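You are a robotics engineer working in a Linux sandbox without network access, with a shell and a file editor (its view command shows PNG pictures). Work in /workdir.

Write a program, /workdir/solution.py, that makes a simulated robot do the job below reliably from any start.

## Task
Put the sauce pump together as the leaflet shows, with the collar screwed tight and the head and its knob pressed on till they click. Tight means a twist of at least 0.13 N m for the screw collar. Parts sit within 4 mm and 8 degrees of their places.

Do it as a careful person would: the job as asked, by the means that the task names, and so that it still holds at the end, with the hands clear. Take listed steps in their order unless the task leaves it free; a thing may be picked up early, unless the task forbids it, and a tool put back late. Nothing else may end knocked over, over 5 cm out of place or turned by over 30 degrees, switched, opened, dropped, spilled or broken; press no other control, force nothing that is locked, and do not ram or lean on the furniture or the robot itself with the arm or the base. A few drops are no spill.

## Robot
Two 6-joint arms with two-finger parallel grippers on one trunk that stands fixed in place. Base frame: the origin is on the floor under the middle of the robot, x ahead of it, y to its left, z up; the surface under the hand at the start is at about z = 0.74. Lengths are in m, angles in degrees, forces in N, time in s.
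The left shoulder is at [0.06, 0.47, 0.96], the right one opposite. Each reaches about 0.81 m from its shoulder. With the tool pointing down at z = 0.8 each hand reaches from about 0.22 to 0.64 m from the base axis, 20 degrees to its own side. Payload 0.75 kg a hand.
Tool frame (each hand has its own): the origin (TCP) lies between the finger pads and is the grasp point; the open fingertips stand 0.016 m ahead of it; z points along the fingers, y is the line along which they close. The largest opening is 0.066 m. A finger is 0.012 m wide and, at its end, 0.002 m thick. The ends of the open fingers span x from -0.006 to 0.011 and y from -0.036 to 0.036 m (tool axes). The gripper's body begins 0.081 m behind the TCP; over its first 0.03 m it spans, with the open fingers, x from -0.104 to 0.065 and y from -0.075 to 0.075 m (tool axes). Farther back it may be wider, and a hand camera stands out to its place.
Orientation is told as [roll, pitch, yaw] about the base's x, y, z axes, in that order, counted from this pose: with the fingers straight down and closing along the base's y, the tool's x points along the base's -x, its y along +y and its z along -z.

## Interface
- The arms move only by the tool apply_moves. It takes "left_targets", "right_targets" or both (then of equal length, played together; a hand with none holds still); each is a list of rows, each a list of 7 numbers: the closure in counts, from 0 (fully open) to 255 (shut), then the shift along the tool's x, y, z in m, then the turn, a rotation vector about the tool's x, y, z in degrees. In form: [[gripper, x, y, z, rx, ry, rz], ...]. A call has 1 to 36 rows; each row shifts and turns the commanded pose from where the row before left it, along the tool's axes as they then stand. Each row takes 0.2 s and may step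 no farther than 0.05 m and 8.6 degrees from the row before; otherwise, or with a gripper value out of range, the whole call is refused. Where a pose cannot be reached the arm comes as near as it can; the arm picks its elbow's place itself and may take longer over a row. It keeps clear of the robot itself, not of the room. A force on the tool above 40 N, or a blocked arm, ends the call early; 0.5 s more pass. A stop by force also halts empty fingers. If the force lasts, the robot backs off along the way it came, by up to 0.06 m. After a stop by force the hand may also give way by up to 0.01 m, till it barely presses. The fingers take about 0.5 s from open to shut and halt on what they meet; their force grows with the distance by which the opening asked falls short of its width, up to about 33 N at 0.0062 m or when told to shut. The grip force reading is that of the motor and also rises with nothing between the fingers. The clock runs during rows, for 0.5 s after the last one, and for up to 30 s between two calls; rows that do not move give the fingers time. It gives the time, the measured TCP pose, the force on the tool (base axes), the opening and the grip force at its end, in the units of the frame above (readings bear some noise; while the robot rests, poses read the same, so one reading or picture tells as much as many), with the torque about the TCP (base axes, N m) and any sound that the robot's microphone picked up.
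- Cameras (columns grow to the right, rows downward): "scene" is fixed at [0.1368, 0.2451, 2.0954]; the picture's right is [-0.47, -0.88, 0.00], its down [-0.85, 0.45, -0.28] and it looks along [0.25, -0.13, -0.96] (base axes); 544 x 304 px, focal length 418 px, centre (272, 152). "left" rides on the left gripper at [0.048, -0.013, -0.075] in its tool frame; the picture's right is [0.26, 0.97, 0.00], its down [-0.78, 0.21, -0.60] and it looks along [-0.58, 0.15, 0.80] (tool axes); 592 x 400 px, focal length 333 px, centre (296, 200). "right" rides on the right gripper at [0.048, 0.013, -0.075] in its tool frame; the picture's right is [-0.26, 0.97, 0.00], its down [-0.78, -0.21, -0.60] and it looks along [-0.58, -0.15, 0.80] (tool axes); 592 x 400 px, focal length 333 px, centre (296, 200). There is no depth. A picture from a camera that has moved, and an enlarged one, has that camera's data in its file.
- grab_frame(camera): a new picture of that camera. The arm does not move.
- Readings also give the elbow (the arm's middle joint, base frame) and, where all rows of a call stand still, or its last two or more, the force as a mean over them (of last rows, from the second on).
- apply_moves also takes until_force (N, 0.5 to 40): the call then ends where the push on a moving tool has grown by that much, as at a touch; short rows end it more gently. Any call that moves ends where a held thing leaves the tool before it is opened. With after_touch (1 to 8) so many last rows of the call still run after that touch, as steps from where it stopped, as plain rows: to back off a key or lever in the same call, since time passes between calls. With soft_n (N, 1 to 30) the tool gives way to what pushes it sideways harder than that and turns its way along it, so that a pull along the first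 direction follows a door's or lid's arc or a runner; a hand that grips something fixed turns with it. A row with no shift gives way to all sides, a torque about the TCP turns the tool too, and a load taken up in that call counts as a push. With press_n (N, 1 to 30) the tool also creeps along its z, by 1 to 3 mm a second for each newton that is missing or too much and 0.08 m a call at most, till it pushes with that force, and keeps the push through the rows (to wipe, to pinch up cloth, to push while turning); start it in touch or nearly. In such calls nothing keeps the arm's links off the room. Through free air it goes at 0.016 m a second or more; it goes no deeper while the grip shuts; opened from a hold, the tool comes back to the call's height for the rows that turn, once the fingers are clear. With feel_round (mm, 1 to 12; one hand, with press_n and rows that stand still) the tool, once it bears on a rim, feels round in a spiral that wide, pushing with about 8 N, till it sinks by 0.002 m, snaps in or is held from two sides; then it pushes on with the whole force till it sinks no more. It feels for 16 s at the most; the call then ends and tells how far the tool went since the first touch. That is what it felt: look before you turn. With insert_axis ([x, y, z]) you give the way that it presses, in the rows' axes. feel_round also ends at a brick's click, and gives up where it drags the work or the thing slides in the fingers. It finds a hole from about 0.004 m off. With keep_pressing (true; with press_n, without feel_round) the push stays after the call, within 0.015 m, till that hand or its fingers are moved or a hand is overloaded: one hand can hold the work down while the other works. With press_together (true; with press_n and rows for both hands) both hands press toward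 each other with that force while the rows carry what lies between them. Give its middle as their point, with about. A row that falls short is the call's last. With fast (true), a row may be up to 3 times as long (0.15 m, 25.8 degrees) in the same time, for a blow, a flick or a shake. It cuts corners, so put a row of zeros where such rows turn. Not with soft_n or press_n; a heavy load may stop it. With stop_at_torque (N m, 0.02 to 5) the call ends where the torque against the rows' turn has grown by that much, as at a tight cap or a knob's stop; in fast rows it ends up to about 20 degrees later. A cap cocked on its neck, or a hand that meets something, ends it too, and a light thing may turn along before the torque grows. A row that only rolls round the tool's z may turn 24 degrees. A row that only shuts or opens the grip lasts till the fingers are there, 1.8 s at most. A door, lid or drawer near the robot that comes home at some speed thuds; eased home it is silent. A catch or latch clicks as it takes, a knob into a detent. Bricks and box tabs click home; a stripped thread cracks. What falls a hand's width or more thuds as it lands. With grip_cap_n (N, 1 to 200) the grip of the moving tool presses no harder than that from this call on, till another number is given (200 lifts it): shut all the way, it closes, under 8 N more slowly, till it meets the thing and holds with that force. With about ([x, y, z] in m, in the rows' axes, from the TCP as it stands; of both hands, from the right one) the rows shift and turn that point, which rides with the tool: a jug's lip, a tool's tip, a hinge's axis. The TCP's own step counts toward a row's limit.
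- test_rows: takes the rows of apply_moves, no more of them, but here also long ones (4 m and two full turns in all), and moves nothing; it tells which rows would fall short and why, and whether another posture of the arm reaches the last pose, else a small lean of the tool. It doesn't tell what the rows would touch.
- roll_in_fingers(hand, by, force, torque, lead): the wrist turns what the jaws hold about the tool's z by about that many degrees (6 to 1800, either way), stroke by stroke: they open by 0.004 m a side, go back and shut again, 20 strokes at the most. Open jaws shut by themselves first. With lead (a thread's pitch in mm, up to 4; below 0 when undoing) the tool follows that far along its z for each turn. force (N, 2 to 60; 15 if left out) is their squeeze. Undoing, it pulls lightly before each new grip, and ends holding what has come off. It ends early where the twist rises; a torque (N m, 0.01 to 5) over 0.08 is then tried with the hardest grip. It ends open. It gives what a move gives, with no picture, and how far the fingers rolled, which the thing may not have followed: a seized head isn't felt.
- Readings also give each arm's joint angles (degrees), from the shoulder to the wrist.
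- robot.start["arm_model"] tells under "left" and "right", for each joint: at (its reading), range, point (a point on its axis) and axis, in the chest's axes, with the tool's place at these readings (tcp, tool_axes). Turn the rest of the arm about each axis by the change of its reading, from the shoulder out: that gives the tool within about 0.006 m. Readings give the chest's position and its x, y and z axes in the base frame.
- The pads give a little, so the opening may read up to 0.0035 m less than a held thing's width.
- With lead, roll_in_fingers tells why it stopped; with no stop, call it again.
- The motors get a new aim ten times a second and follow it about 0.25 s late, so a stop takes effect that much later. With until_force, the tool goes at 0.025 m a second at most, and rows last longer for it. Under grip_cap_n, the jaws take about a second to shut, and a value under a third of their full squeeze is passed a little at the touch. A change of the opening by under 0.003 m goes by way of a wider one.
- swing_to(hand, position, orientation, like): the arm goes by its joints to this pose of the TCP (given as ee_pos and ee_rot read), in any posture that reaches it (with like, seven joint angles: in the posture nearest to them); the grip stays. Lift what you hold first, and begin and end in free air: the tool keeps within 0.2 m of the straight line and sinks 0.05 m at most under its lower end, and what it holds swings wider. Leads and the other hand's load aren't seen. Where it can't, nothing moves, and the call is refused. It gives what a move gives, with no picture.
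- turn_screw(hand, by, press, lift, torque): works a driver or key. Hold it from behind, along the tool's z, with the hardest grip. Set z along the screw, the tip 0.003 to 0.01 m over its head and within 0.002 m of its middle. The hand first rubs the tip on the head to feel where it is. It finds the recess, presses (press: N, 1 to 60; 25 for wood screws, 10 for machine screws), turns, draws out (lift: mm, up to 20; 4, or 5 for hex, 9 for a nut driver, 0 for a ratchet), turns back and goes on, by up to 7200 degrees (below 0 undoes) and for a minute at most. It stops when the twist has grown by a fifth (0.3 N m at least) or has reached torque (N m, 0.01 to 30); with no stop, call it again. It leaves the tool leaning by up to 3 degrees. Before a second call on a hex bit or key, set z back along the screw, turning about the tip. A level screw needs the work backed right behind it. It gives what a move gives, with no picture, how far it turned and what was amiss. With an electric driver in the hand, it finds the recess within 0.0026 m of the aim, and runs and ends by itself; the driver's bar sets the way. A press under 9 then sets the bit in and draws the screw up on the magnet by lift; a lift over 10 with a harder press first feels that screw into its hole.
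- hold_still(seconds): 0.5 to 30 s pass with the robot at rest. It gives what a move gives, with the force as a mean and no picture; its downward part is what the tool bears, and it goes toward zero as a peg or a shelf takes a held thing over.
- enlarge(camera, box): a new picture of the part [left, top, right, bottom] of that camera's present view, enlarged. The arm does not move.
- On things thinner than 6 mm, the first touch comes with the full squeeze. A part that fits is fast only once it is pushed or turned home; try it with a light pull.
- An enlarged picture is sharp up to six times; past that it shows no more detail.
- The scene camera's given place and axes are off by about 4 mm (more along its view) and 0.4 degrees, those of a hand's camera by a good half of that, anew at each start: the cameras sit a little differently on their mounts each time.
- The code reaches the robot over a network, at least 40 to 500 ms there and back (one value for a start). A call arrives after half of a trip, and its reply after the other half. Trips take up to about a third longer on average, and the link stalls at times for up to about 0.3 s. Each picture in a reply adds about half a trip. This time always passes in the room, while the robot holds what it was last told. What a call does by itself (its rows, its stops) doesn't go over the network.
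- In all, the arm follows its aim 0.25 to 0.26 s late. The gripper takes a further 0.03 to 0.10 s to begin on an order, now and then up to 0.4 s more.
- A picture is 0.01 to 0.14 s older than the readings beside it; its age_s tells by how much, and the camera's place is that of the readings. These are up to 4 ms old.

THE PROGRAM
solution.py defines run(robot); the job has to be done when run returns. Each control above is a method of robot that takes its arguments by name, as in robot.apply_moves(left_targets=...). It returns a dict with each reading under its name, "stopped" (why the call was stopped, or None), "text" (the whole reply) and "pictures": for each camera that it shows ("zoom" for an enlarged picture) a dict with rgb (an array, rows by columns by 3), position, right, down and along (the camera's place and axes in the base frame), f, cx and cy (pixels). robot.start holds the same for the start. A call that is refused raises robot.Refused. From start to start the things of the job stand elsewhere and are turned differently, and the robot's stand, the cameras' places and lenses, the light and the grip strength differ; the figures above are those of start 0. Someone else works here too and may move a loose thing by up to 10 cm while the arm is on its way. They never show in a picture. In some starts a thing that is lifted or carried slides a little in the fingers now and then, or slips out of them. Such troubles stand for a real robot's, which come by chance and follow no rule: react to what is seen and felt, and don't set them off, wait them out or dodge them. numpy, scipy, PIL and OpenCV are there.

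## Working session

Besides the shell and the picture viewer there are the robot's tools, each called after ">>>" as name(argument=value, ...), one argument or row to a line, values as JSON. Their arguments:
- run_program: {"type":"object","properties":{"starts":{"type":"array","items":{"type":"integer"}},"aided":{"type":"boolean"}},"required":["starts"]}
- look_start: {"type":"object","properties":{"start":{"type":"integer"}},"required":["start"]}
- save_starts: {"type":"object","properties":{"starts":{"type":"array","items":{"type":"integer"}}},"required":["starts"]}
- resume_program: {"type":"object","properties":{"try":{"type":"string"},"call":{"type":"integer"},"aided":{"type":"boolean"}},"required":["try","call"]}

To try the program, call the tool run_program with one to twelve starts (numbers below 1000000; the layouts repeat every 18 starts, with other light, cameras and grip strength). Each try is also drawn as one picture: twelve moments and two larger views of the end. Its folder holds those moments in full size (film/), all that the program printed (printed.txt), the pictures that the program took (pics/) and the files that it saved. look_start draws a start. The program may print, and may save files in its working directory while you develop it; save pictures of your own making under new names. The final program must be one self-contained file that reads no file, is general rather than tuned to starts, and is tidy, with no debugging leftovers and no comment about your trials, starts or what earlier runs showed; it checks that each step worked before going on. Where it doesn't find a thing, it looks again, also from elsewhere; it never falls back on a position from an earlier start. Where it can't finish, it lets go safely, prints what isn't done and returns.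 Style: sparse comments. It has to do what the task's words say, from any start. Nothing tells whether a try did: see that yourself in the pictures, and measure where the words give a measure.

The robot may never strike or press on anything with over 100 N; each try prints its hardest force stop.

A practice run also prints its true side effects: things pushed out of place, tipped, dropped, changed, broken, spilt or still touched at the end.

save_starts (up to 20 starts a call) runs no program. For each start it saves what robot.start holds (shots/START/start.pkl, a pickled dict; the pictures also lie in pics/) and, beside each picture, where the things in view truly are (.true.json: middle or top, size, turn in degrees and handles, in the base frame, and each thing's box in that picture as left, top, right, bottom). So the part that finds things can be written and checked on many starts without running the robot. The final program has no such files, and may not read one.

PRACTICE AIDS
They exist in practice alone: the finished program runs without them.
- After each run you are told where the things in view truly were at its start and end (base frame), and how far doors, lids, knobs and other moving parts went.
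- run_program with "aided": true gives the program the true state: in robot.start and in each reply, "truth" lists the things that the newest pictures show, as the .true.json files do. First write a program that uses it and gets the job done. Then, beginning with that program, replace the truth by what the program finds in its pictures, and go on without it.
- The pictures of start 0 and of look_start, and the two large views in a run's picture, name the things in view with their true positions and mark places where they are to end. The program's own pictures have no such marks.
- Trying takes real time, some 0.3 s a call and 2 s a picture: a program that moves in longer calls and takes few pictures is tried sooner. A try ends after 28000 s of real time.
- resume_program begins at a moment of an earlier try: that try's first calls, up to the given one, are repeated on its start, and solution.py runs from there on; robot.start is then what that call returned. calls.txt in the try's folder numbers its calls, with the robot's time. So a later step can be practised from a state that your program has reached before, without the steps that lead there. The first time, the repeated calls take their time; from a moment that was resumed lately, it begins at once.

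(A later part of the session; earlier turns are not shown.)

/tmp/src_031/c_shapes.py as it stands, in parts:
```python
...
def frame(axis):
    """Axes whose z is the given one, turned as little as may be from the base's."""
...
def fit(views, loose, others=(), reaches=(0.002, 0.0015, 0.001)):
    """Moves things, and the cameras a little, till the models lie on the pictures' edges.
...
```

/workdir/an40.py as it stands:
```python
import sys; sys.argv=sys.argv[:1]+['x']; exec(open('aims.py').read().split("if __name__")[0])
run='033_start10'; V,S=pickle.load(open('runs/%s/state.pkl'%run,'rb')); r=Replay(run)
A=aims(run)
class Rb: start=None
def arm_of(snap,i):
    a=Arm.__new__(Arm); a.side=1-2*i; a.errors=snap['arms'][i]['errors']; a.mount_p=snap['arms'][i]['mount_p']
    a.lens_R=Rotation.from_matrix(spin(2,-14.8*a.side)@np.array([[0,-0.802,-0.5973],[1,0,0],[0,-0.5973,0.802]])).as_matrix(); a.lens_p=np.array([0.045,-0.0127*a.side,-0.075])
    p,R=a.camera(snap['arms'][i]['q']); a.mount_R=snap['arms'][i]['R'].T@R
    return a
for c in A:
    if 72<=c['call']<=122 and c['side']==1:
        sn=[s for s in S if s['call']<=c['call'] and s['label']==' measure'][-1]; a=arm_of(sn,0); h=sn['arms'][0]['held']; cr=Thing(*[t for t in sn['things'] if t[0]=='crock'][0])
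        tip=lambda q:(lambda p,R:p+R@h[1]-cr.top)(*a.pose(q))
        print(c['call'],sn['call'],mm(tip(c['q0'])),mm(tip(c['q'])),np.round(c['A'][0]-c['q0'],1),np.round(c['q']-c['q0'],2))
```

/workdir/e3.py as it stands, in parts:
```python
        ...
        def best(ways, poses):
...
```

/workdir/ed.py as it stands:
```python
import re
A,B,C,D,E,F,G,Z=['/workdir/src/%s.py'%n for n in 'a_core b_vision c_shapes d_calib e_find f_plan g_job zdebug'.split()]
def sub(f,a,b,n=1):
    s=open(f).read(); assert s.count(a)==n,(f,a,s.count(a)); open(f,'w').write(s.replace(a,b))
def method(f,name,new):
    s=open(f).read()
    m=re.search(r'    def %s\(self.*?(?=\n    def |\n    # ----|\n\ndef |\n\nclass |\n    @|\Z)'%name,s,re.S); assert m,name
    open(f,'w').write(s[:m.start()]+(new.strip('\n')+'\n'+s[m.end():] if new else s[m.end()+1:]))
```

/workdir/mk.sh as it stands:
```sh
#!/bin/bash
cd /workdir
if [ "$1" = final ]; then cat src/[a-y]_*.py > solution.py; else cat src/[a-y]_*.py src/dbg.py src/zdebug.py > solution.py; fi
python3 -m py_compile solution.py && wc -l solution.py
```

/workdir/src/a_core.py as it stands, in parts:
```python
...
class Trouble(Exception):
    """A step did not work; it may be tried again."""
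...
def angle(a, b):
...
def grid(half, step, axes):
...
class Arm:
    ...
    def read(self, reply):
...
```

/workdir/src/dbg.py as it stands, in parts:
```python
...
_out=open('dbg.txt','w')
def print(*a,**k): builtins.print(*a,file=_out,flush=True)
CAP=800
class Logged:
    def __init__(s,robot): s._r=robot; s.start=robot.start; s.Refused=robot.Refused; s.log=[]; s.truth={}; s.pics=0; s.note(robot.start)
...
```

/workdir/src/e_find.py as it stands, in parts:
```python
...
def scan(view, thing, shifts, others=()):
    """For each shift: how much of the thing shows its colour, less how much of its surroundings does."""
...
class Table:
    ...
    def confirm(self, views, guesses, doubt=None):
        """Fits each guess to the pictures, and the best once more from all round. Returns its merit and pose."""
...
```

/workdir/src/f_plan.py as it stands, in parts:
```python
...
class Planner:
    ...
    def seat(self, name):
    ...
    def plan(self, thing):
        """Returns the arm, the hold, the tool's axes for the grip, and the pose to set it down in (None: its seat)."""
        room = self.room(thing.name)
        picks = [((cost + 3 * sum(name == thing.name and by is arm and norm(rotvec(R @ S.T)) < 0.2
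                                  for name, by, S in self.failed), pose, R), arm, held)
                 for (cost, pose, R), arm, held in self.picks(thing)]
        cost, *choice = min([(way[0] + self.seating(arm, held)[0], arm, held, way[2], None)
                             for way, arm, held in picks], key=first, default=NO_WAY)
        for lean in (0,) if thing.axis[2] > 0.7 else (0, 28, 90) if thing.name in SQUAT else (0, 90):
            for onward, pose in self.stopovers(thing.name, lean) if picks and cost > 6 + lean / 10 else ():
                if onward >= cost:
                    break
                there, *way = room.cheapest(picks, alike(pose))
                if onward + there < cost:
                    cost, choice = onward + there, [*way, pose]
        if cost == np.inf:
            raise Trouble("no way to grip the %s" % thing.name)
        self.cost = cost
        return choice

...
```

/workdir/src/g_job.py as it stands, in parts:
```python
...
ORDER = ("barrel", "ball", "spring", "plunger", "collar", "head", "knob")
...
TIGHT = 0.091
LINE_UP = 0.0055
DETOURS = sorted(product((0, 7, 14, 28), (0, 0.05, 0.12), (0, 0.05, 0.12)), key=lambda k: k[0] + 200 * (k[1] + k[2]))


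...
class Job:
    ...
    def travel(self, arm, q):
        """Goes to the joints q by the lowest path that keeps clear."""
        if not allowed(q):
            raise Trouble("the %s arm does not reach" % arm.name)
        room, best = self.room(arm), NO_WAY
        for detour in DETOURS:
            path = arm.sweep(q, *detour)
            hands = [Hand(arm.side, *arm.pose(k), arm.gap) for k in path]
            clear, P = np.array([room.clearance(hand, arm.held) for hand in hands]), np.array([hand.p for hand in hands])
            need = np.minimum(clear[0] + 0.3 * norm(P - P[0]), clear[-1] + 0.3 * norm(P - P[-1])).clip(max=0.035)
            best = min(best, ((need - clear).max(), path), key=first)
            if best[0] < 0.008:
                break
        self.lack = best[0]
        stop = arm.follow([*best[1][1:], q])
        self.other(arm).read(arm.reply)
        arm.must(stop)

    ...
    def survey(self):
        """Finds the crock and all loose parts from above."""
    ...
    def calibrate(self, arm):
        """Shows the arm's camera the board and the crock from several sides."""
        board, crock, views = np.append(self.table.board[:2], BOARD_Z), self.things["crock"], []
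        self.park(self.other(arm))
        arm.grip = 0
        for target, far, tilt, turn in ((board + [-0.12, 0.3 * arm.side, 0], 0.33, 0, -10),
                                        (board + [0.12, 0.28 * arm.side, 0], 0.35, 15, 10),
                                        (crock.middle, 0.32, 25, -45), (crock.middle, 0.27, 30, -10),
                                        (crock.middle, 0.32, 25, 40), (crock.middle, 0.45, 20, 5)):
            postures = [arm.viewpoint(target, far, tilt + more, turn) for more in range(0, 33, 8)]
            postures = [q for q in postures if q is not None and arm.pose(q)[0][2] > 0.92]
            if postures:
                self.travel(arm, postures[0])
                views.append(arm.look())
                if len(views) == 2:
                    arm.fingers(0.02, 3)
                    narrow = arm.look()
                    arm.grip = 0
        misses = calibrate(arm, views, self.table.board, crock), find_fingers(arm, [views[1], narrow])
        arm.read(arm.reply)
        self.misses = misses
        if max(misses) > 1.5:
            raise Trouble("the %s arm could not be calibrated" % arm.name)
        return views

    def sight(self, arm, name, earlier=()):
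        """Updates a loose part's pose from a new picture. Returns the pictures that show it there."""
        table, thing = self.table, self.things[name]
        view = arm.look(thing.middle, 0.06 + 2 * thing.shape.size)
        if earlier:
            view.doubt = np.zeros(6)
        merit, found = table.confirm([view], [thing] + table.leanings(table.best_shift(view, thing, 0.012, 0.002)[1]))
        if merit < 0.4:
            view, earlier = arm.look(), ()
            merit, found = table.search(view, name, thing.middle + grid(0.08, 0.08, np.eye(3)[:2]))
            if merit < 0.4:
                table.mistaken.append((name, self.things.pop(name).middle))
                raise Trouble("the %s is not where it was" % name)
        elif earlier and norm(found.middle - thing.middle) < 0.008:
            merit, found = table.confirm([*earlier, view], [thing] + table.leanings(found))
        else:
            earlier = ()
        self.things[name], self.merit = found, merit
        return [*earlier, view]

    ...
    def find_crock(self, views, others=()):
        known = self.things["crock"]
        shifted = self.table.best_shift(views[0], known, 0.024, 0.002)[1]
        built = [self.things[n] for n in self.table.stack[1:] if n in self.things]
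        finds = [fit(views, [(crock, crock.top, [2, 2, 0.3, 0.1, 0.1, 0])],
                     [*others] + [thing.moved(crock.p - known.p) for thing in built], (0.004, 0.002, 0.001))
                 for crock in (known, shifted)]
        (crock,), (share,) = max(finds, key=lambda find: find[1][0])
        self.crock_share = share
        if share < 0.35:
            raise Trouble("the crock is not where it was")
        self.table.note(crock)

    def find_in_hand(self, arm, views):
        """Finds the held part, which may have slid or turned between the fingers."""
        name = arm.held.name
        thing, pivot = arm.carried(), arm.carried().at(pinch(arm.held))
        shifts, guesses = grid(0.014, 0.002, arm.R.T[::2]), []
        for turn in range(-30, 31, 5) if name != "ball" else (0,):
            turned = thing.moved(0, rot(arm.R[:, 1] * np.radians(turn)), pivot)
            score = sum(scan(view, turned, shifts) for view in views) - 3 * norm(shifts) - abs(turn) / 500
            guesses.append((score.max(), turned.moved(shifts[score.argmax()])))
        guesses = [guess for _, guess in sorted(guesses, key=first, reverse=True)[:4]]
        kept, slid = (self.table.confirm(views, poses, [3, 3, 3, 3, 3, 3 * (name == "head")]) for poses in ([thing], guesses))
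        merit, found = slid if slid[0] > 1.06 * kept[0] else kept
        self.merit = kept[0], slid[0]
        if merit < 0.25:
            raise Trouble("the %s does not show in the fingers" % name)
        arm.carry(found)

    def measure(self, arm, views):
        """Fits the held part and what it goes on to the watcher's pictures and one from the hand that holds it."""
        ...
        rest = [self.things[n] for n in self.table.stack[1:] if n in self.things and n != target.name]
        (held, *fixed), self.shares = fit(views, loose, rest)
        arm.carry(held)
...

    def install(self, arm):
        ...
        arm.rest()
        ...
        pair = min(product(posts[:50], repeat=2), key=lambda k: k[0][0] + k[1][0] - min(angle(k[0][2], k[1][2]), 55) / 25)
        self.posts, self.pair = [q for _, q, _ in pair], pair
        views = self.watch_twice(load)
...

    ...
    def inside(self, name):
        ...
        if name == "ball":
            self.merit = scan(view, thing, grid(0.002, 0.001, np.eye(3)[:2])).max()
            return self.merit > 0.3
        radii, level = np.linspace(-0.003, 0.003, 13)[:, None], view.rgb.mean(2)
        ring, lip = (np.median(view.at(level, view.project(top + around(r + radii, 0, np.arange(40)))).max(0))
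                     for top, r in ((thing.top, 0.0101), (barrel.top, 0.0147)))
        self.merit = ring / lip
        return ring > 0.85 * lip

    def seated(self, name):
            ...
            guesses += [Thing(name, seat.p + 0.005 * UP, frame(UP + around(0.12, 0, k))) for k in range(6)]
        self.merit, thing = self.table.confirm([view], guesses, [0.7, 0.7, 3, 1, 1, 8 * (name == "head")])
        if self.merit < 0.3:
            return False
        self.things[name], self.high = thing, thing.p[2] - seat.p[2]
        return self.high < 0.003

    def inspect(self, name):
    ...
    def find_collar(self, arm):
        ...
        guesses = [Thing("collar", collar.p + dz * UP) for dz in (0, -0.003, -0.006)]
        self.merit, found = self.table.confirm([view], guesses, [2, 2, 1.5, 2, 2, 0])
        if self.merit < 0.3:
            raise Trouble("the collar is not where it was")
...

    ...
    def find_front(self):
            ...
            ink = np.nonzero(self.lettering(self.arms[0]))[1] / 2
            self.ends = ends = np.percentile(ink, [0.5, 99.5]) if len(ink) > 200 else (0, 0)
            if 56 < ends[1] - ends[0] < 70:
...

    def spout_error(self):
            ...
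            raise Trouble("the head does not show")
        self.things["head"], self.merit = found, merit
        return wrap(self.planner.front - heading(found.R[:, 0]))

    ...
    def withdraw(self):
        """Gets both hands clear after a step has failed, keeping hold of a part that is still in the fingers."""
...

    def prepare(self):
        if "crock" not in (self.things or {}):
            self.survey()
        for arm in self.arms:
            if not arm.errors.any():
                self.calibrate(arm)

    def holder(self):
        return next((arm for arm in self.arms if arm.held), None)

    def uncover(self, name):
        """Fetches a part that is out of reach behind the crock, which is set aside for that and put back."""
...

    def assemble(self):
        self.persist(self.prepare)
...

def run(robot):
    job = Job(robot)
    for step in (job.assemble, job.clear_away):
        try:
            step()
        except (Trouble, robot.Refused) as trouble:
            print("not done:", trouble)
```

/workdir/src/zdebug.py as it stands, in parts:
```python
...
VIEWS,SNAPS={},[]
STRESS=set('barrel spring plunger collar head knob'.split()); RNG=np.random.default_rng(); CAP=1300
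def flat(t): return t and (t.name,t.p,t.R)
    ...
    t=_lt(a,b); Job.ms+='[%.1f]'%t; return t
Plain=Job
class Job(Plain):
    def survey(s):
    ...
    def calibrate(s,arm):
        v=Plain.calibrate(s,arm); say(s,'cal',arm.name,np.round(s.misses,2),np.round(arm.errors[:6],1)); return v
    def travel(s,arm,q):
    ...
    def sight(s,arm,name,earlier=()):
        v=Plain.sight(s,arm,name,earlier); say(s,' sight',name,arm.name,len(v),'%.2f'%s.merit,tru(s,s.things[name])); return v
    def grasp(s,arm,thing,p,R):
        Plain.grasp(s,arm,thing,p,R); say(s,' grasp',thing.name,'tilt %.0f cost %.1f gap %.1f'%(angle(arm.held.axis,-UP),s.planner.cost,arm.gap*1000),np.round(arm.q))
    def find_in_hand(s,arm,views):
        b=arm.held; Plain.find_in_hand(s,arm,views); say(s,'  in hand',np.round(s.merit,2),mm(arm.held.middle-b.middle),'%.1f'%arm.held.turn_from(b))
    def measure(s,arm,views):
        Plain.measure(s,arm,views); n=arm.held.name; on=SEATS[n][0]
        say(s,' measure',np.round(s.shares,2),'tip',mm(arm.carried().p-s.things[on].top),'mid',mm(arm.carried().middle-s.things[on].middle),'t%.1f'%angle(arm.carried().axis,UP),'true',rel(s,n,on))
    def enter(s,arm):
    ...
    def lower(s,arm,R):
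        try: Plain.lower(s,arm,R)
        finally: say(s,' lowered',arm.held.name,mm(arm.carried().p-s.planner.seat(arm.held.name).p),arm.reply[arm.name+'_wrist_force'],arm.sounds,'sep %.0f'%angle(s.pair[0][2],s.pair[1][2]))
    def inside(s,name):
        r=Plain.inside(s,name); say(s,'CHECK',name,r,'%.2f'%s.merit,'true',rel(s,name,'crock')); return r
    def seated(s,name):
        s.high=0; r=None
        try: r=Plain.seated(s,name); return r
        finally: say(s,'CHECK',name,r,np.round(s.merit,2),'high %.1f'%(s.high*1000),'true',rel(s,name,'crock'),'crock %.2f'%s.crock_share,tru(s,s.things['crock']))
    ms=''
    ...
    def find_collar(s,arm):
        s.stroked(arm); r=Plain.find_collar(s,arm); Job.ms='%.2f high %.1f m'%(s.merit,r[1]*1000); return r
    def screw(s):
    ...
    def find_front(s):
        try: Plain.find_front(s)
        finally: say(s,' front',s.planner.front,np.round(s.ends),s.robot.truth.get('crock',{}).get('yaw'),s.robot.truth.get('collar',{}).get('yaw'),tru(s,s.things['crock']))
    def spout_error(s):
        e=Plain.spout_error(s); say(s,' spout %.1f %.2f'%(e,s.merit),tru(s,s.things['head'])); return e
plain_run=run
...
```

```bash
cd /workdir && cp -r src src_bak039 && python3 - <<'EOF'
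from ed import *
sub(G,"        self.lack = best[0]\n","")
sub(G,"        self.misses = misses\n","")
sub(G,"        self.things[name], self.merit = found, merit\n        return [*earlier, view]","        self.things[name] = found\n        return [*earlier, view]")
sub(G,"        self.crock_share = share\n","")
sub(G,"        self.merit = kept[0], slid[0]\n","")
sub(G,"(held, *fixed), self.shares = fit(views, loose, rest)","held, *fixed = fit(views, loose, rest)[0]")
sub(G,"self.posts, self.pair = [q for _, q, _ in pair], pair","self.posts = [q for _, q, _ in pair]")
sub(G,"""            self.merit = scan(view, thing, grid(0.002, 0.001, np.eye(3)[:2])).max()
            return self.merit > 0.3
""","""            merit = scan(view, thing, grid(0.002, 0.001, np.eye(3)[:2])).max()
            return merit > 0.3
""")
sub(G,"        self.merit = ring / lip\n","")
sub(G,"""        self.merit, thing = self.table.confirm([view], guesses, [0.7, 0.7, 3, 1, 1, 8 * (name == "head")])
        if self.merit < 0.3:
            return False
        self.things[name], self.high = thing, thing.p[2] - seat.p[2]
        return self.high < 0.003
""","""        merit, thing = self.table.confirm([view], guesses, [0.7, 0.7, 3, 1, 1, 8 * (name == "head")])
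        if merit < 0.3:
            return False
        self.things[name] = thing
        return thing.p[2] - seat.p[2] < 0.003
""")
sub(G,"""        self.merit, found = self.table.confirm([view], guesses, [2, 2, 1.5, 2, 2, 0])
        if self.merit < 0.3:""","""        merit, found = self.table.confirm([view], guesses, [2, 2, 1.5, 2, 2, 0])
        if merit < 0.3:""")
sub(G,"self.ends = ends = np","ends = np")
sub(G,'self.things["head"], self.merit = found, merit','self.things["head"] = found')
sub(F,"        self.cost = cost\n","")
s=open(Z).read()
head,rest=s.split("Plain=Job\n")
head=head.replace("STRESS=set('barrel spring plunger collar head knob'.split())","STRESS=set()")
head+='''import sys
FR={}
def spied(cls,name):
    fn=getattr(cls,name)
    def once(frame,event,arg):
        if event=='call' and frame.f_code is fn.__code__: FR[name]=frame; sys.setprofile(None)
    def w(*a,**k):
        sys.setprofile(once); return fn(*a,**k)
    setattr(cls,name,w)
def L(name,var,d=0): return FR[name].f_locals.get(var,d) if name in FR else d
for _n in 'travel calibrate sight find_crock find_in_hand install inside seated find_collar find_front spout_error'.split(): spied(Job,_n)
spied(Planner,'plan')
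'''
for a,b in [("s.misses","L('calibrate','misses')"),("s.lack","L('travel','best')[0]"),("len(v),'%.2f'%s.merit","len(v),'%.2f'%L('sight','merit')"),("s.planner.cost","L('plan','cost')"),
 ("'  in hand',np.round(s.merit,2)","'  in hand',np.round([L('find_in_hand','kept')[0],L('find_in_hand','slid')[0]],2)"),("np.round(s.shares,2),",""),
 ("angle(s.pair[0][2],s.pair[1][2])","angle(L('install','pair')[0][2],L('install','pair')[1][2])"),
 ("r,'%.2f'%s.merit,'true'","r,'%.2f'%(L('inside','merit') or L('inside','ring')/L('inside','lip',1)),'true'"),
 ("s.high=0; r=None","r=None"),("np.round(s.merit,2),'high %.1f'%(s.high*1000)","np.round(L('seated','merit'),2),'high %.1f'%((L('seated','thing').p[2]-L('seated','seat').p[2])*1000 if L('seated','thing') else 0)"),
 ("s.crock_share","L('find_crock','share')"),("%(s.merit,r[1]*1000)","%(L('find_collar','merit'),r[1]*1000)"),("np.round(s.ends)","np.round(L('find_front','ends'))"),("%(e,s.merit)","%(e,L('spout_error','merit'))")]:
    assert a in rest,a
    rest=rest.replace(a,b)
open(Z,'w').write(head+"Plain=Job\n"+rest)
EOF
grep -n "s\.merit\|s\.high\|s\.pair" src/zdebug.py | cut -c1-100; python3 --version; ./mk.sh final; python3 chk.py
```

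```text
Python 3.13.15
2026 solution.py
undefined {'tries'}
unused {'_', 'run'}
```

```bash
cd /workdir && python3 - <<'EOF'
from ed import *
method(G,'persist','''
    def persist(self, step, *args):
        for k in range(ATTEMPTS):
            try:
                if k:
                    self.withdraw()
                    self.survey()
                return step(*args)
            except Exception as trouble:
                print("trouble:", trouble)
        raise Trouble("no success in %d attempts" % ATTEMPTS)
''')
method(G,'assemble','''
    def steps(self):
        fitting = [("fit the " + name, self.fit_part, name) for name in ORDER]
        return [("find the things", self.prepare), *fitting[:5], ("screw the collar tight", self.screw),
                ("find the crock's front", self.find_front), *fitting[5:], ("turn the spout to the front", self.aim_spout)]
''')
method(G,'prepare','''
    def prepare(self):
        if "crock" not in (self.things or {}):
            self.survey()
        for arm in self.arms:
            if not arm.errors.any():
                self.calibrate(arm)
        for name in ORDER:
            self.uncover(name)
''')
sub(G,"LINE_UP = 0.0055\n","LINE_UP = 0.0055\nATTEMPTS = 6\n")
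s=open(G).read()
s=s[:s.index("def run(robot):")]+'''def run(robot):
    job = Job(robot)
    steps = job.steps()
    try:
        while steps:
            job.persist(*steps[0][1:])
            steps.pop(0)
    except Trouble:
        print("not done:", ", ".join(step[0] for step in steps))
    try:
        job.persist(job.clear_away)
    except Trouble:
        print("not done: park the hands")
'''
open(G,'w').write(s)
sub('/workdir/src/dbg.py',"def print(*a,**k): builtins.print(*a,file=_out,flush=True)","""def print(*a,**k):
    builtins.print(*a,file=_out,flush=True)
    if isinstance(a[-1],Exception) and not isinstance(a[-1],Trouble): builtins.print('Error',traceback.format_exc(),file=_out,flush=True)""")
EOF
sed -n '/def clear_away/,$p' src/g_job.py
```

```text
    def clear_away(self):
        """Sets down what is still held and parks both hands."""
        self.withdraw()
        for arm in self.arms:
            if arm.held:
                self.park(self.other(arm))
                self.set_down(arm, self.planner.wayside(arm))
        for arm in self.arms:
            self.park(arm)


def run(robot):
    job = Job(robot)
    steps = job.steps()
    try:
        while steps:
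            job.persist(*steps[0][1:])
            steps.pop(0)
    except Trouble:
        print("not done:", ", ".join(step[0] for step in steps))
    try:
        job.persist(job.clear_away)
    except Trouble:
        print("not done: park the hands")
```

```bash
cd /workdir && python3 - <<'EOF'
from ed import *
method(G,'steps','''
    def steps(self):
        fetching, fitting = ([("fit the " + name, step, name) for name in ORDER] for step in (self.uncover, self.fit_part))
        return [("find the things", self.prepare), *fetching, *fitting[:5], ("screw the collar tight", self.screw),
                ("find the crock's front", self.find_front), *fitting[5:], ("turn the spout to the front", self.aim_spout)]
''')
sub(G,"""                self.calibrate(arm)
        for name in ORDER:
            self.uncover(name)
""","""                self.calibrate(arm)
""")
sub(G,'", ".join(step[0] for step in steps))','", ".join(dict.fromkeys(step[0] for step in steps)))')
EOF
./mk.sh && python3 chk.py; ./mk.sh final; python3 chk.py
```

```text
2163 solution.py
undefined set()
unused {'__getattr__', '_'}
2026 solution.py
undefined set()
unused {'_', 'run'}
```

>>> run_program(
  starts=[101,102,103,104],
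)

```text
start 101: the program ran to its end; ended at 1049 s after 427 calls; force stops 0; side effects: none; picture: runs/039_start101/film.png
truly, at the start (base frame, m): pump barrel middle [0.611, 0.293, 0.806], turned -165.0 degrees; valve ball middle [0.557, 0.193, 0.758], turned -50.0 degrees; pump spring middle [0.346, 0.195, 0.77], turned -95.0 degrees; pump plunger middle [0.535, 0.25, 0.8], turned -90.0 degrees; screw collar middle [0.567, -0.241, 0.771], turned -22.0 degrees; pump head middle [0.414, -0.115, 0.768], turned -161.0 degrees; push knob middle [0.402, 0.039, 0.76], turned 18.0 degrees; sauce crock middle [0.505, 0.01, 0.804], turned -90.0 degrees; green prep board middle [0.535, 0.01, 0.749], turned -90.0 degrees
truly, at the end (base frame, m): pump plunger middle [0.511, 0.002, 0.888], turned -109.0 degrees; screw collar middle [0.511, 0.001, 0.863], turned -10.0 degrees; pump head middle [0.479, 0.012, 0.939], turned -107.0 degrees; push knob middle [0.511, 0.002, 0.958], turned 44.0 degrees; yellow drumette middle [0.47, -0.499, 0.759], turned -2.0 degrees; brown drumette middle [0.47, -0.438, 0.758], turned -176.0 degrees; oblong dish middle [0.47, -0.5, 0.746], turned -180.0 degrees; red drumette middle [0.47, -0.562, 0.758], turned 176.0 degrees; dip tub middle [0.51, -0.7, 0.756], turned -90.0 degrees

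start 102: the program ran to its end; ended at 138 s after 56 calls; force stops 0; side effects: none; picture: runs/039_start102/film.png
truly, at the start (base frame, m): pump barrel middle [0.343, 0.118, 0.796], turned -9.0 degrees; valve ball middle [0.347, 0.246, 0.748], turned -23.0 degrees; pump spring middle [0.345, -0.011, 0.77], turned -125.0 degrees; pump plunger middle [0.535, 0.35, 0.8], turned -90.0 degrees; screw collar middle [0.564, -0.062, 0.771], turned -96.0 degrees; pump head middle [0.442, -0.246, 0.768], turned -17.0 degrees; push knob middle [0.611, 0.084, 0.76], turned 149.0 degrees; sauce crock middle [0.505, 0.11, 0.804], turned -90.0 degrees; green prep board middle [0.535, 0.11, 0.749], turned -90.0 degrees; brown drumette middle [0.47, -0.338, 0.758], turned -176.0 degrees
truly, at the end (base frame, m): pump barrel middle [0.343, 0.118, 0.796], turned -9.0 degrees; valve ball middle [0.347, 0.246, 0.748], turned -23.0 degrees; pump spring middle [0.345, -0.011, 0.77], turned -125.0 degrees; pump plunger middle [0.535, 0.35, 0.8], turned -90.0 degrees; screw collar middle [0.564, -0.062, 0.771], turned -96.0 degrees; pump head middle [0.442, -0.246, 0.768], turned -17.0 degrees; push knob middle [0.611, 0.084, 0.76], turned 149.0 degrees; yellow drumette middle [0.47, -0.399, 0.759], turned -2.0 degrees; red drumette middle [0.47, -0.462, 0.758], turned 176.0 degrees; oblong dish middle [0.47, -0.4, 0.746], turned 180.0 degrees; brown drumette middle [0.47, -0.338, 0.758], turned -176.0 degrees; dip tub middle [0.51, -0.6, 0.756], turned -90.0 degrees
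trouble: the crock is not in sight
trouble: the crock is not in sight
trouble: the crock is not in sight
trouble: the crock is not in sight
trouble: the crock is not in sight
trouble: the crock is not in sight
not done: find the things, fit the barrel, fit the ball, fit the spring, fit the plunger, fit the collar, fit the head, fit the knob, screw the collar tight, find the crock's front, turn the spout to the front

start 103: the program ran to its end; ended at 1018 s after 460 calls; force stops 0; side effects: none; picture: runs/039_start103/film.png
truly, at the start (base frame, m): pump barrel middle [0.392, 0.192, 0.806], turned 83.0 degrees; valve ball middle [0.474, 0.284, 0.758], turned -37.0 degrees; pump spring middle [0.602, 0.302, 0.78], turned 38.0 degrees; pump plunger middle [0.535, 0.25, 0.8], turned -90.0 degrees; screw collar middle [0.477, 0.17, 0.771], turned 40.0 degrees; pump head middle [0.389, -0.045, 0.768], turned -141.0 degrees; push knob middle [0.562, -0.093, 0.76], turned 143.0 degrees; sauce crock middle [0.505, 0.01, 0.804], turned -90.0 degrees; green prep board middle [0.535, 0.01, 0.749], turned -90.0 degrees
truly, at the end (base frame, m): pump plunger middle [0.5, 0.008, 0.888], turned -85.0 degrees; screw collar middle [0.501, 0.008, 0.862], turned 15.0 degrees; pump head middle [0.468, 0.017, 0.94], turned -106.0 degrees; push knob middle [0.5, 0.008, 0.958], turned 128.0 degrees; yellow drumette middle [0.47, -0.499, 0.759], turned -2.0 degrees; brown drumette middle [0.47, -0.438, 0.758], turned -176.0 degrees; oblong dish middle [0.47, -0.5, 0.746], turned -180.0 degrees; red drumette middle [0.47, -0.562, 0.758], turned 176.0 degrees
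trouble: the right arm stopped: stopped in row 7 (right hand): the held thing left the tool; the commanded pose is now the measured one

start 104: the program ran to its end; ended at 1036 s after 435 calls; force stops 0; side effects: none; picture: runs/039_start104/film.png
truly, at the start (base frame, m): pump barrel middle [0.358, 0.269, 0.796], turned -92.0 degrees; valve ball middle [0.345, -0.025, 0.748], turned -176.0 degrees; pump spring middle [0.504, 0.095, 0.78], turned 172.0 degrees; pump plunger middle [0.535, 0.25, 0.8], turned -90.0 degrees; screw collar middle [0.428, -0.302, 0.771], turned -146.0 degrees; pump head middle [0.471, -0.184, 0.768], turned -179.0 degrees; push knob middle [0.409, 0.048, 0.76], turned 178.0 degrees; sauce crock middle [0.505, 0.01, 0.804], turned -90.0 degrees; green prep board middle [0.535, 0.01, 0.749], turned -90.0 degrees
truly, at the end (base frame, m): pump plunger middle [0.507, 0.002, 0.888], turned -156.0 degrees; screw collar middle [0.508, 0.002, 0.863], turned -158.0 degrees; pump head middle [0.474, 0.005, 0.94], turned -96.0 degrees; push knob middle [0.507, 0.002, 0.959], turned -158.0 degrees; yellow drumette middle [0.47, -0.499, 0.759], turned -2.0 degrees; brown drumette middle [0.47, -0.438, 0.758], turned -176.0 degrees; oblong dish middle [0.47, -0.5, 0.746], turned 180.0 degrees; red drumette middle [0.47, -0.562, 0.758], turned 176.0 degrees; dip tub middle [0.51, -0.7, 0.756], turned -90.0 degrees
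```

```bash
cd /workdir && ls runs/039_start102 runs/039_start102/pics | head -30; cat src/b_vision.py
```

```text
runs/039_start102:
calls.txt
film
film.png
pics
printed.txt
solution.py

runs/039_start102/pics:
000_left.json
000_left.png
000_right.json
000_right.png
000_scene.json
000_scene.png
003_scene.json
003_scene.png
004_zoom.json
004_zoom.png
005_zoom.json
005_zoom.png
006_zoom.json
006_zoom.png
007_zoom.json
007_zoom.png
008_zoom.json
008_zoom.png
009_zoom.json
009_zoom.png
010_zoom.json


# ---------------------------------------------------------------- pictures

BOARD_COLOUR = np.array([96.0, 120.0, 108.0])


def colour_gain(rgb):
    """Channel gains that give the board its plain colour, or None if too little of it shows."""
    px = cv2.GaussianBlur(rgb, (0, 0), 1.5)[::2, ::2].reshape(-1, 3).astype(float)
    tint = (2 * px[:, 1] - 1.5 * px[:, 0] - 0.5 * px[:, 2]) / (px.sum(1) + 30)
    top = np.percentile(tint, 97)
    return BOARD_COLOUR / np.median(px[tint > 0.8 * top], 0) if top > 0.08 else None


class View:
    """A picture with its camera's pose, how far that may be off, and the hands that may hide things."""

    def __init__(self, picture, gain):
        self.rgb = cv2.GaussianBlur((picture["rgb"] * gain).astype(np.float32), (0, 0), 0.8)
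        self.p = np.array(picture["position"], float)
        self.R = Rotation.from_matrix(np.array([picture[k] for k in ("right", "down", "along")]).T).as_matrix()
        self.f, self.centre = picture["f"], np.array([picture["cx"], picture["cy"]]) - 0.5
        self.doubt, self.hands, self.colours = np.zeros(6), [], {}

    def project(self, X, pose=None):
        p, R = pose or (self.p, self.R)
        D = (X - p) @ R
        return self.centre + self.f * D[..., :2] / np.maximum(D[..., 2:], 1e-4)

    def rays(self, u):
        """Directions of pixels in the camera's own axes."""
        return unit(np.concatenate([(u - self.centre) / self.f, np.ones(u.shape[:-1] + (1,))], -1))

    def on_plane(self, u, z):
        d = self.rays(u) @ self.R.T
        return self.p + d * ((z - self.p[2]) / d[..., 2:])

    def scale(self, X):
        """Pixels to the metre at X."""
        return self.f / max((X - self.p) @ self.R[:, 2], 0.02)

    def at(self, image, u):
        h, w = image.shape[:2]
        return image[np.clip(u[..., 1] + 0.5, 0, h - 1).astype(int), np.clip(u[..., 0] + 0.5, 0, w - 1).astype(int)]

    def sees(self, X, margin=0.0015):
        u = self.project(X)
        seen = (u > 3).all(1) & (u < np.array(self.rgb.shape[1::-1]) - 4).all(1) & ((X - self.p) @ self.R[:, 2] > 0.03)
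        for hand in self.hands:
            seen &= ~hand.hides(X, self.p, margin)
        return seen

    def likeness(self, colour):
        """For each pixel, how much it looks like that colour, from 0 to 1."""
        if colour not in self.colours:
            r, g, b = cv2.split(self.rgb)
            level = (r + g + b) / 3
            tint, cool = 100 * (g - r) / (level + 10), 100 * (b - g) / (level + 10)
            limits = {"red": lambda: [(-55 - tint) / 30],
                      "blue": lambda: [(cool - 35) / 20],
                      "black": lambda: [(46 + 9 * np.clip(cool + 2, 0, 10) - level) / 20, (30 - cool) / 10,
                                        (tint + 40) / 10],
                      "cream": lambda: [(tint + 9) / 4, (6 - tint) / 4, (-4 - cool) / 4, (level - 80) / 20],
                      "pale": lambda: [(tint + 8) / 5, (11 - tint) / 5, (cool + 8) / 5, (15 - cool) / 5,
                                       (level - 70) / 20]}[colour]()
            self.colours[colour] = np.clip(np.min(limits, 0) + 0.5, 0, 1)
        return self.colours[colour]

    def edges_near(self, X, T, reach, rough=0, pose=None):
        """Looks across each model edge for the picture's edge. Returns its pixel, normal and strength.

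        With rough (a length), the edge is the border of a pattern of that period."""
        u = self.project(X, pose)
        t = unit(self.project(X + T * 1e-4, pose) - u)
        n = np.stack([-t[:, 1], t[:, 0]], 1)
        across = np.arange(-reach - 1.5, reach + 1.6, 0.5)
        along = np.linspace(-0.5, 0.5, 13) * rough * self.scale(X.mean(0)) if rough else np.array([-1.5, 0, 1.5])
        grid = u[:, None, None] + n[:, None, None] * across[:, None, None] + t[:, None, None] * along[:, None]
        grid = grid.reshape(len(u), -1, 2).astype(np.float32)
        strip = cv2.remap(self.rgb, grid[..., 0], grid[..., 1], cv2.INTER_LINEAR, borderMode=cv2.BORDER_REPLICATE)
        strip = strip.reshape(len(u), len(across), len(along), 3)
        level = strip.mean((2, 3))[:, 1:-1]
        profile = np.concatenate([strip.mean(2), 2 * strip.std(2) * (rough > 0)], 2)
        slope = norm(profile[:, 2:] - profile[:, :-2])
        if not rough:
            sideways = norm(strip[:, 1:-1, 2] - strip[:, 1:-1, 0]) / 3
            slope = np.sqrt(np.maximum(slope ** 2 - 2 * sideways ** 2, 0))
        across = across[1:-1]
        strength = slope ** 2 / (slope ** 2 + (2.5 + 0.04 * level) ** 2)
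        peak = (slope[:, 1:-1] >= slope[:, :-2]) & (slope[:, 1:-1] > slope[:, 2:])
        merit = peak * (strength * slope ** 0.25)[:, 1:-1] * np.exp(-(across[1:-1] / reach) ** 2)
        i, j = np.arange(len(u)), merit.argmax(1) + 1
        a, b, c = slope[i, j - 1], slope[i, j], slope[i, j + 1]
        offset = across[j] + np.clip(0.25 * (a - c) / np.minimum(a - 2 * b + c, -1e-6), -0.5, 0.5)
        return u + n * offset[:, None], n, strength[i, j] * peak[i, j - 1]


def board_rim(view):
    """Pixels where the green board meets the wooden table."""
    r, g, b = cv2.split(cv2.GaussianBlur(view.rgb, (0, 0), 0.7))
    tint = (g - r) / (g + r + 10)
    green = (tint > 0.06) & (g > b) & (g > 30)
    wood = (tint < -0.03) & (tint > -0.27) & ((r - b) / (r + b + 10) > 0.12) & (r > 60)
    near = np.ones(r.shape, bool)
    for mask in (green, wood):
        mask = cv2.morphologyEx(mask.astype(np.uint8), cv2.MORPH_OPEN, np.ones((4, 4), np.uint8))
        near &= cv2.dilate(mask, np.ones((11, 11), np.uint8)) > 0
    d, found = g - r, []
    for axis in (0, 1):
        e = np.roll(d, -1, axis)
        y, x = np.nonzero(near & ((d > 0) != (e > 0)))
        w = d[y, x] / (d[y, x] - e[y, x])
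        found.append(np.stack([x + w * axis, y + w * (1 - axis)], 1))
    found = np.concatenate(found)
    found = found[view.sees(view.on_plane(found, BOARD_Z), 0.004)]
    return found[::len(found) // 150 + 1]


def rim_error(eye, rays, board):
    """Angles by which rays miss the outline of the board, which lies at (x, y, yaw)."""
    turn = spin(2, board[2])
    eye, rays, errors = (eye - [board[0], board[1], 0]) @ turn, rays @ turn, []
    for axis in (0, 1):
        for sign in (-1, 1):
            out = sign * eye[axis] - BOARD_HALF[axis]
            drop = eye[2] - (TABLE_Z if out > 0 else BOARD_Z)
            errors.append((sign * rays[:, axis] * drop - rays[:, 2] * out) / np.hypot(drop, out))
    return np.max(errors, 0)


def find_board(view):
    r, g, b = cv2.split(view.rgb)
    green = ((g - r > 0.07 * (g + r)) & (g > 1.05 * b) & (g > 55)).astype(np.uint8)
    y, x = np.nonzero(cv2.morphologyEx(green, cv2.MORPH_OPEN, np.ones((5, 5), np.uint8)))
    rim = board_rim(view)
    if len(x) < 1000 or len(rim) < 40:
        return None
    spots = view.on_plane(np.stack([x, y], 1).astype(float), BOARD_Z)[:, :2]
    board = np.append(np.percentile(spots, [2, 98], 0).mean(0), 0)
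    rays = view.rays(rim) @ view.R.T
    for scale in (8, 3, 1):
        result = least_squares(lambda b: view.f * rim_error(view.p, rays, b), board, loss="cauchy", f_scale=scale)
        board = result.x
    return board if np.median(abs(result.fun)) < 1.5 else None
```

View /workdir/runs/039_start102/film.png

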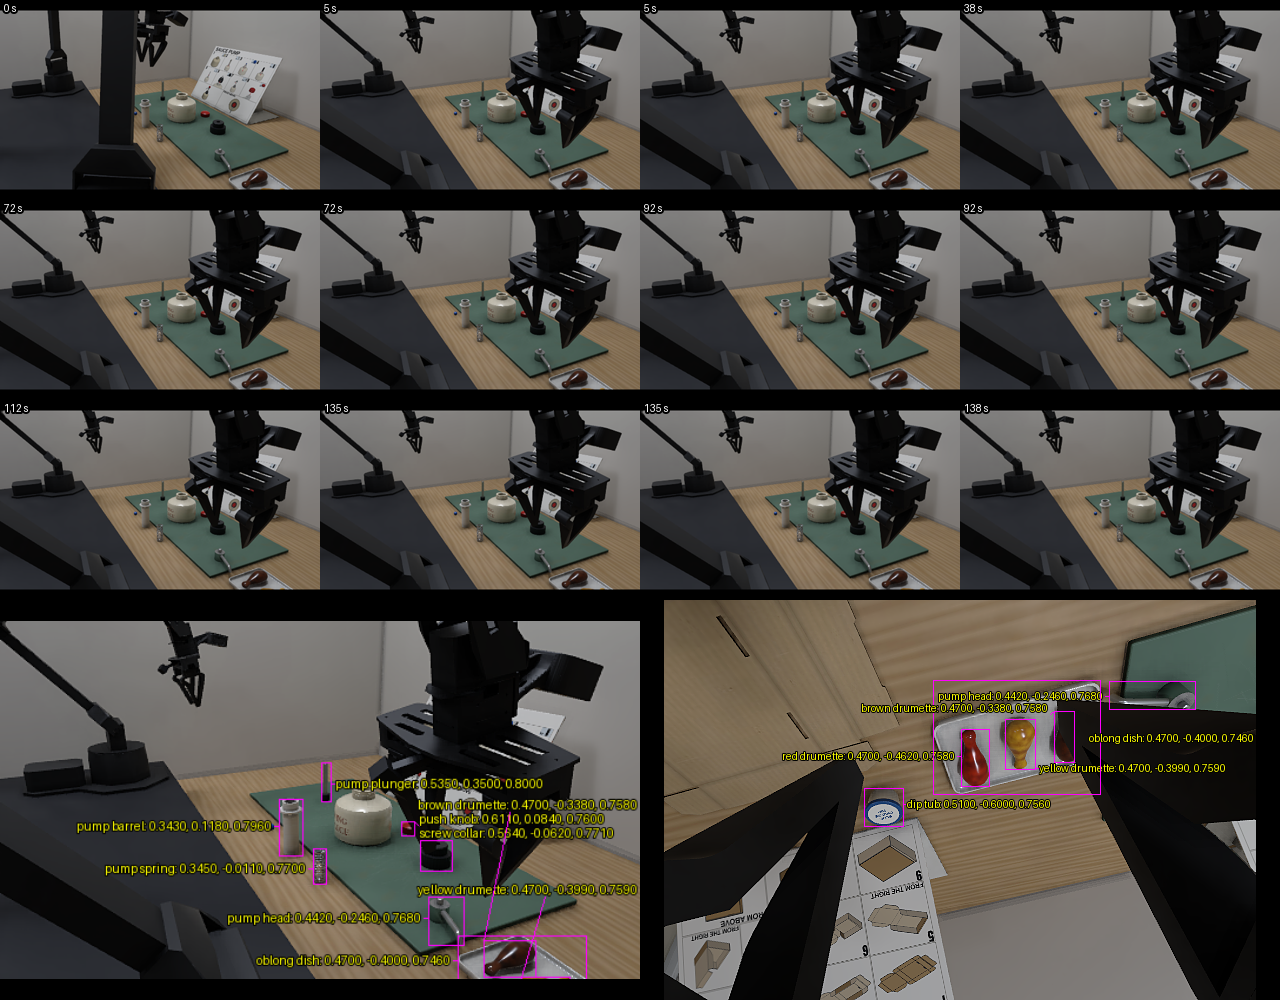

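```bash
cd /workdir && cat dev.py; cat src/d_calib.py; cat runs/039_start102/calls.txt | head -14; cat runs/039_start102/pics/004_zoom.json
```

```text
import glob,json,pickle,time,sys,os
for f in sorted(glob.glob('/workdir/src/[a-y]_*.py')): exec(compile(open(f).read(),f,'exec'))
from PIL import Image
from util import mont
np.set_printoptions(precision=4,suppress=True,linewidth=170)
def mm(v): return '('+' '.join('%.1f'%x for x in np.ravel(v)*1000)+')'
def picture(a):
    r,n=a.split(':'); f=glob.glob('/workdir/runs/%s*/pics/%s*.png'%(r,n))[0]
    j=json.load(open(f[:-4]+'.json')); j['rgb']=np.array(Image.open(f).convert('RGB')); return j
def draw(view,things,pose=None,k=1,others=(),edges=False):
    im=(255*np.clip(view.rgb/255,0,1)**.7).astype(np.uint8)
    im=cv2.resize(im,None,fx=k,fy=k,interpolation=cv2.INTER_CUBIC)
    eye=(pose or (view.p,))[0]
    for t in things:
        X,T,_=t.edges(eye,max(4/k/view.scale(t.middle),.0005),[o for o in [*things,*others] if o is not t])
        X=X[view.sees(X)]
        for u in view.project(X,pose): 
            if abs(u).max()<5000: cv2.circle(im,tuple(((u+.5)*k*16-8).round().astype(int).tolist()),14,(255,255,0),-1,cv2.LINE_AA,4)
    return im
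class Data:
    def __init__(s,d):
        s.dir=d; s.views=pickle.load(open(d+'/views.pkl','rb'))
        fs=sorted(f for f in glob.glob(d+'/pics/*.png') if '/000_' not in f); assert len(fs)==len(s.views),(len(fs),len(s.views))
        for v,f in zip(s.views,fs): v['file']=f
        s.truth=s.views[0]['truth']
        for v in s.views[1:]:
            for k,t in v.get('truth',{}).items(): s.truth.setdefault(k,t)
        s.board=np.array(s.truth['board']['centre'][:2]+[0.])
        s.arms={}
        for n in ('left','right'):
            a=Arm.__new__(Arm)
            class Rb: start={n+'_finger_gap':.066,n+'_ee_rot':[0,0,0],n+'_ee_pos':[.35,0.2*(1 if n=='left' else -1),1.],'pictures':{n:s.pic(d+'/pics/000_%s.png'%n)}}
            s.arms[n]=Arm(Rb,n)
    def pic(s,f):
        j=json.load(open(f[:-4]+'.json')); j['rgb']=np.array(Image.open(f).convert('RGB')); return j
    def view(s,v):
        a=s.arms[v['arm']]; p=s.pic(v['file'])
        if a.gain is None: a.gain=colour_gain(p['rgb'])
        w=View(p,a.gain); w.q=v['q']; w.gap=v['gap']; w.p,w.R=a.camera(w.q); w.hands=[Hand(a.side,*a.pose(w.q),v['gap'],2)]; w.doubt=np.array([1,1,.8,.2,.2,.2]); w.truth=v['truth']
        return w
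    def of(s,arm,tag): return [s.view(v) for v in s.views if v.get('arm')==arm and v['tag']==tag]
    def scene(s):
        p=s.pic(s.views[0]['file']); g=colour_gain(p['rgb']); rgb=cv2.resize(p['rgb'],None,fx=4,fy=4)
        for v in s.views:
            if v['tag']=='tile':
                x,y=v['box']; t=s.pic(v['file']); rgb[4*y:4*y+304,4*x:4*x+544]=t['rgb']
        return View(dict(p,rgb=rgb,f=4*p['f'],cx=4*p['cx'],cy=4*p['cy']),g)
def true(t):
    n=t['name'].split()[-1]; h=SHAPES[n].height; R=spin(2,t['yaw']-(90 if n=='head' else 0)); c=np.array(t['centre'])
    return Thing(n,c-R@[.033*(n=='head'),0,t['size'][2]/2],R)
DIRS=sorted(glob.glob('/workdir/runs/02[56]_*'),key=lambda d:int(d.split('start')[-1]))
def crop(v,t,size,px=250,others=()):
    c=v.project(t.middle); h=size*v.scale(t.middle)/2; k=px/2/h
    w=View.__new__(View); w.__dict__=dict(v.__dict__); w.rgb=cv2.warpAffine(v.rgb,np.array([[k,0,px/2-k*c[0]],[0,k,px/2-k*c[1]]]),(px,px),flags=cv2.INTER_CUBIC); w.f=v.f*k; w.centre=px/2+k*(v.centre-c)
    return draw(w,[t,*others])
def both(n=7):
    a,b=[pickle.load(open('/tmp/ims%d.pkl'%k,'rb')) for k in (0,1)]; mont((a[0]+b[0])[:35],n,'pics/m1.png',labels=a[1]+b[1])

class Replay:
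    """r=Replay('032_start0'); r.view(K) ; r.at(call) -> table with things"""
    def __init__(s,run):
        s.dir='/workdir/runs/'+run; s.views,s.snaps=pickle.load(open(s.dir+'/state.pkl','rb'))
        s.files=sorted((f for f in glob.glob(s.dir+'/pics/*.png') if '/000_' not in f),key=lambda f:int(f.split('/')[-1].split('_')[0]))
    def view(s,k):
        m=s.views[k]; f=s.files[k-1]; j=json.load(open(f[:-4]+'.json')); j['rgb']=np.array(Image.open(f).convert('RGB'))
        v=View(j,m['gain']); v.p,v.R,v.doubt=m['p'],m['R'],m['doubt']; v.hands=[Hand(*h) for h in m['hands']]; return v
    def at(s,call,label=''):
        n=[x for x in s.snaps if x['call']<=call and label in x['label']][-1]; t=Table(n['board']); t.things={a[0]:Thing(*a) for a in n['things']}; t.stack=n['stack']; t.snap=n
        t.held=next((Thing(*a['held']).moved(a['p'],a['R']) for a in n['arms'] if a['held']),None); return t
def arm_of(snap,i):
    s=snap['arms'][i]; a=Arm.__new__(Arm); a.side=1-2*i; a.name=('left','right')[i]; a.errors=s['errors']; a.mount_p=s['mount_p']
    a.lens_R=Rotation.from_matrix(spin(2,-14.8*a.side)@np.array([[0,-0.802,-0.5973],[1,0,0],[0,-0.5973,0.802]])).as_matrix(); a.lens_p=np.array([0.045,-0.0127*a.side,-0.075])
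    a.mount_R=s['R'].T@a.camera(s['q'])[1]; a.q,a.p,a.R,a.gap=s['q'],s['p'],s['R'],s['gap']; a.held=s['held'] and Thing(*s['held']); a.bias=np.zeros((2,6)); return a
def job_at(run,call,label=''):
    r=Replay(run); t=r.at(call,label); j=Job.__new__(Job); j.table=t; j.things=t.things; j.arms=[arm_of(t.snap,i) for i in (0,1)]; j.planner=Planner(t,j.arms); j.planner.front=t.snap['front']; j.r=r; return j


# ---------------------------------------------------------------- calibration

ERROR_SIZES = np.array([3, 2, 2, 4, 3, 3, 4, 4, 4, 12, 12, 4, 0.3, 0.3, 0.3, 0.3, 0.3, 0.3])


def soften(error, width):
    return np.sign(error) * width * np.sqrt(np.log1p((error / width) ** 2))


def calibrate(arm, views, board, crock=None):
    """Finds the arm's reading errors from the board's rim and the crock. Returns the typical miss in pixels."""
    rims = [view.rays(board_rim(view)) for view in views]
    x = np.append(arm.errors, [0, 0])

    def misses(x, marks):
        out = []
        for view, rays, mark in zip(views, rims, marks):
            eye, R = arm.camera(view.q, x[:-2])
            out.append(view.f * rim_error(eye, rays @ R.T, board))
            if mark:
                X, u, n, strength = mark
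                out.append(((view.project(X + np.append(x[-2:], 0) / 1000, (eye, R)) - u) * n).sum(1) * strength)
        return np.concatenate(out)

    marks = [None] * len(views)
    for width, reach in ((20, 0), (6, 0), (2, 0), (1, 0.003), (0.7, 0.0015)):
        if reach and crock:
            marks = [match(view, crock, reach, pose=arm.camera(view.q, x[:-2])) for view in views]
        x = least_squares(lambda x: np.r_[0.6 * soften(misses(x, marks), width), x / np.append(ERROR_SIZES, [2, 2])],
                          x, method="lm", ftol=1e-4).x
    arm.errors = x[:-2]
    for view in views:
        view.p, view.R = arm.camera(view.q)
    return np.percentile(abs(misses(x, marks)), 70)


def true_up(view, board):
    """Corrects the fixed camera's pose so that it shows the board where the board is taken to be."""
    rays, x = view.rays(board_rim(view)), np.zeros(6)

    def pose(x):
        return view.p + x[:3] * 0.006, rot(np.radians(x[3:] * 0.5)) @ view.R

    for width in (6, 2, 1):
        x = least_squares(lambda x: np.r_[soften(view.f * rim_error(pose(x)[0], rays @ pose(x)[1].T, board), width), x],
                          x, method="lm").x
    view.p, view.R = pose(x)


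FINGER_EDGES = np.array([[(-5.6, 0.2, 13.8), (-20.6, 4.3, -28.8)], [(-3, 0, 16), (3, 0, 16)],
                         [(5.2, 2.9, 14.2), (10.4, 13.9, -11)]]) / 1000


def find_fingers(arm, views):
    """Finds where the camera sits relative to the fingertips. Returns the typical miss in pixels."""
    def outline(view):
        a, b = (np.concatenate([(FINGER_EDGES[:, k] + [0, view.gap / 2, 0]) * [1, s, 1] for s in (1, -1)]) for k in (0, 1))
        P = (a + (b - a) * np.linspace(0, 1, 10)[:, None, None]).reshape(-1, 3)
        R = view.R @ arm.mount_R.T
        return view.p + (P - arm.lens_p) @ R.T, np.tile(unit(b - a), (10, 1)) @ R.T, R

    shifts, contrast = grid(0.007, 0.001, np.eye(3)), 0
    for view in views:
        X, T, R = outline(view)
        t = unit(view.project(X + T * 1e-4) - view.project(X))
        u, level = view.project(X - (shifts @ R.T)[:, None]), view.rgb.mean(2)
        one, other = (view.at(level, u + k * t[:, ::-1] * [1, -1]) for k in (2.5, -2.5))
        contrast = contrast + np.minimum(abs(one - other) / (one + other + 20), 0.5).mean(1)
    shift = shifts[contrast.argmax()]
    for reach in (4, 2):
        marks = [(view, X, R, *view.edges_near(X - R @ shift, T, reach)) for view in views for X, T, R in [outline(view)]]
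        result = least_squares(lambda s: np.concatenate([((view.project(X - R @ s) - u) * n).sum(1) * strength
                                                         for view, X, R, u, n, strength in marks]),
                               shift, loss="cauchy", f_scale=0.5, x_scale=0.001)
        shift = result.x
    arm.mount_p = arm.lens_p + shift
    return np.percentile(abs(result.fun), 70)
1 2.0 s swing_to
2 4.4 s swing_to
3 4.7 s grab_frame
4 5.1 s enlarge
5 5.5 s enlarge
6 5.9 s enlarge
7 6.3 s enlarge
8 6.7 s enlarge
9 7.1 s enlarge
10 7.5 s enlarge
11 7.9 s enlarge
12 38.3 s grab_frame
13 38.7 s enlarge
14 39.1 s enlarge
{"position": [-0.0015, -0.7244, 1.1798], "right": [0.9016, -0.4326, 0.0], "down": [-0.1482, -0.3089, -0.9395], "along": [0.4064, 0.847, -0.3426], "f": 1670.5, "cx": 392.0, "cy": 152.0, "age_s": 0.092}
```

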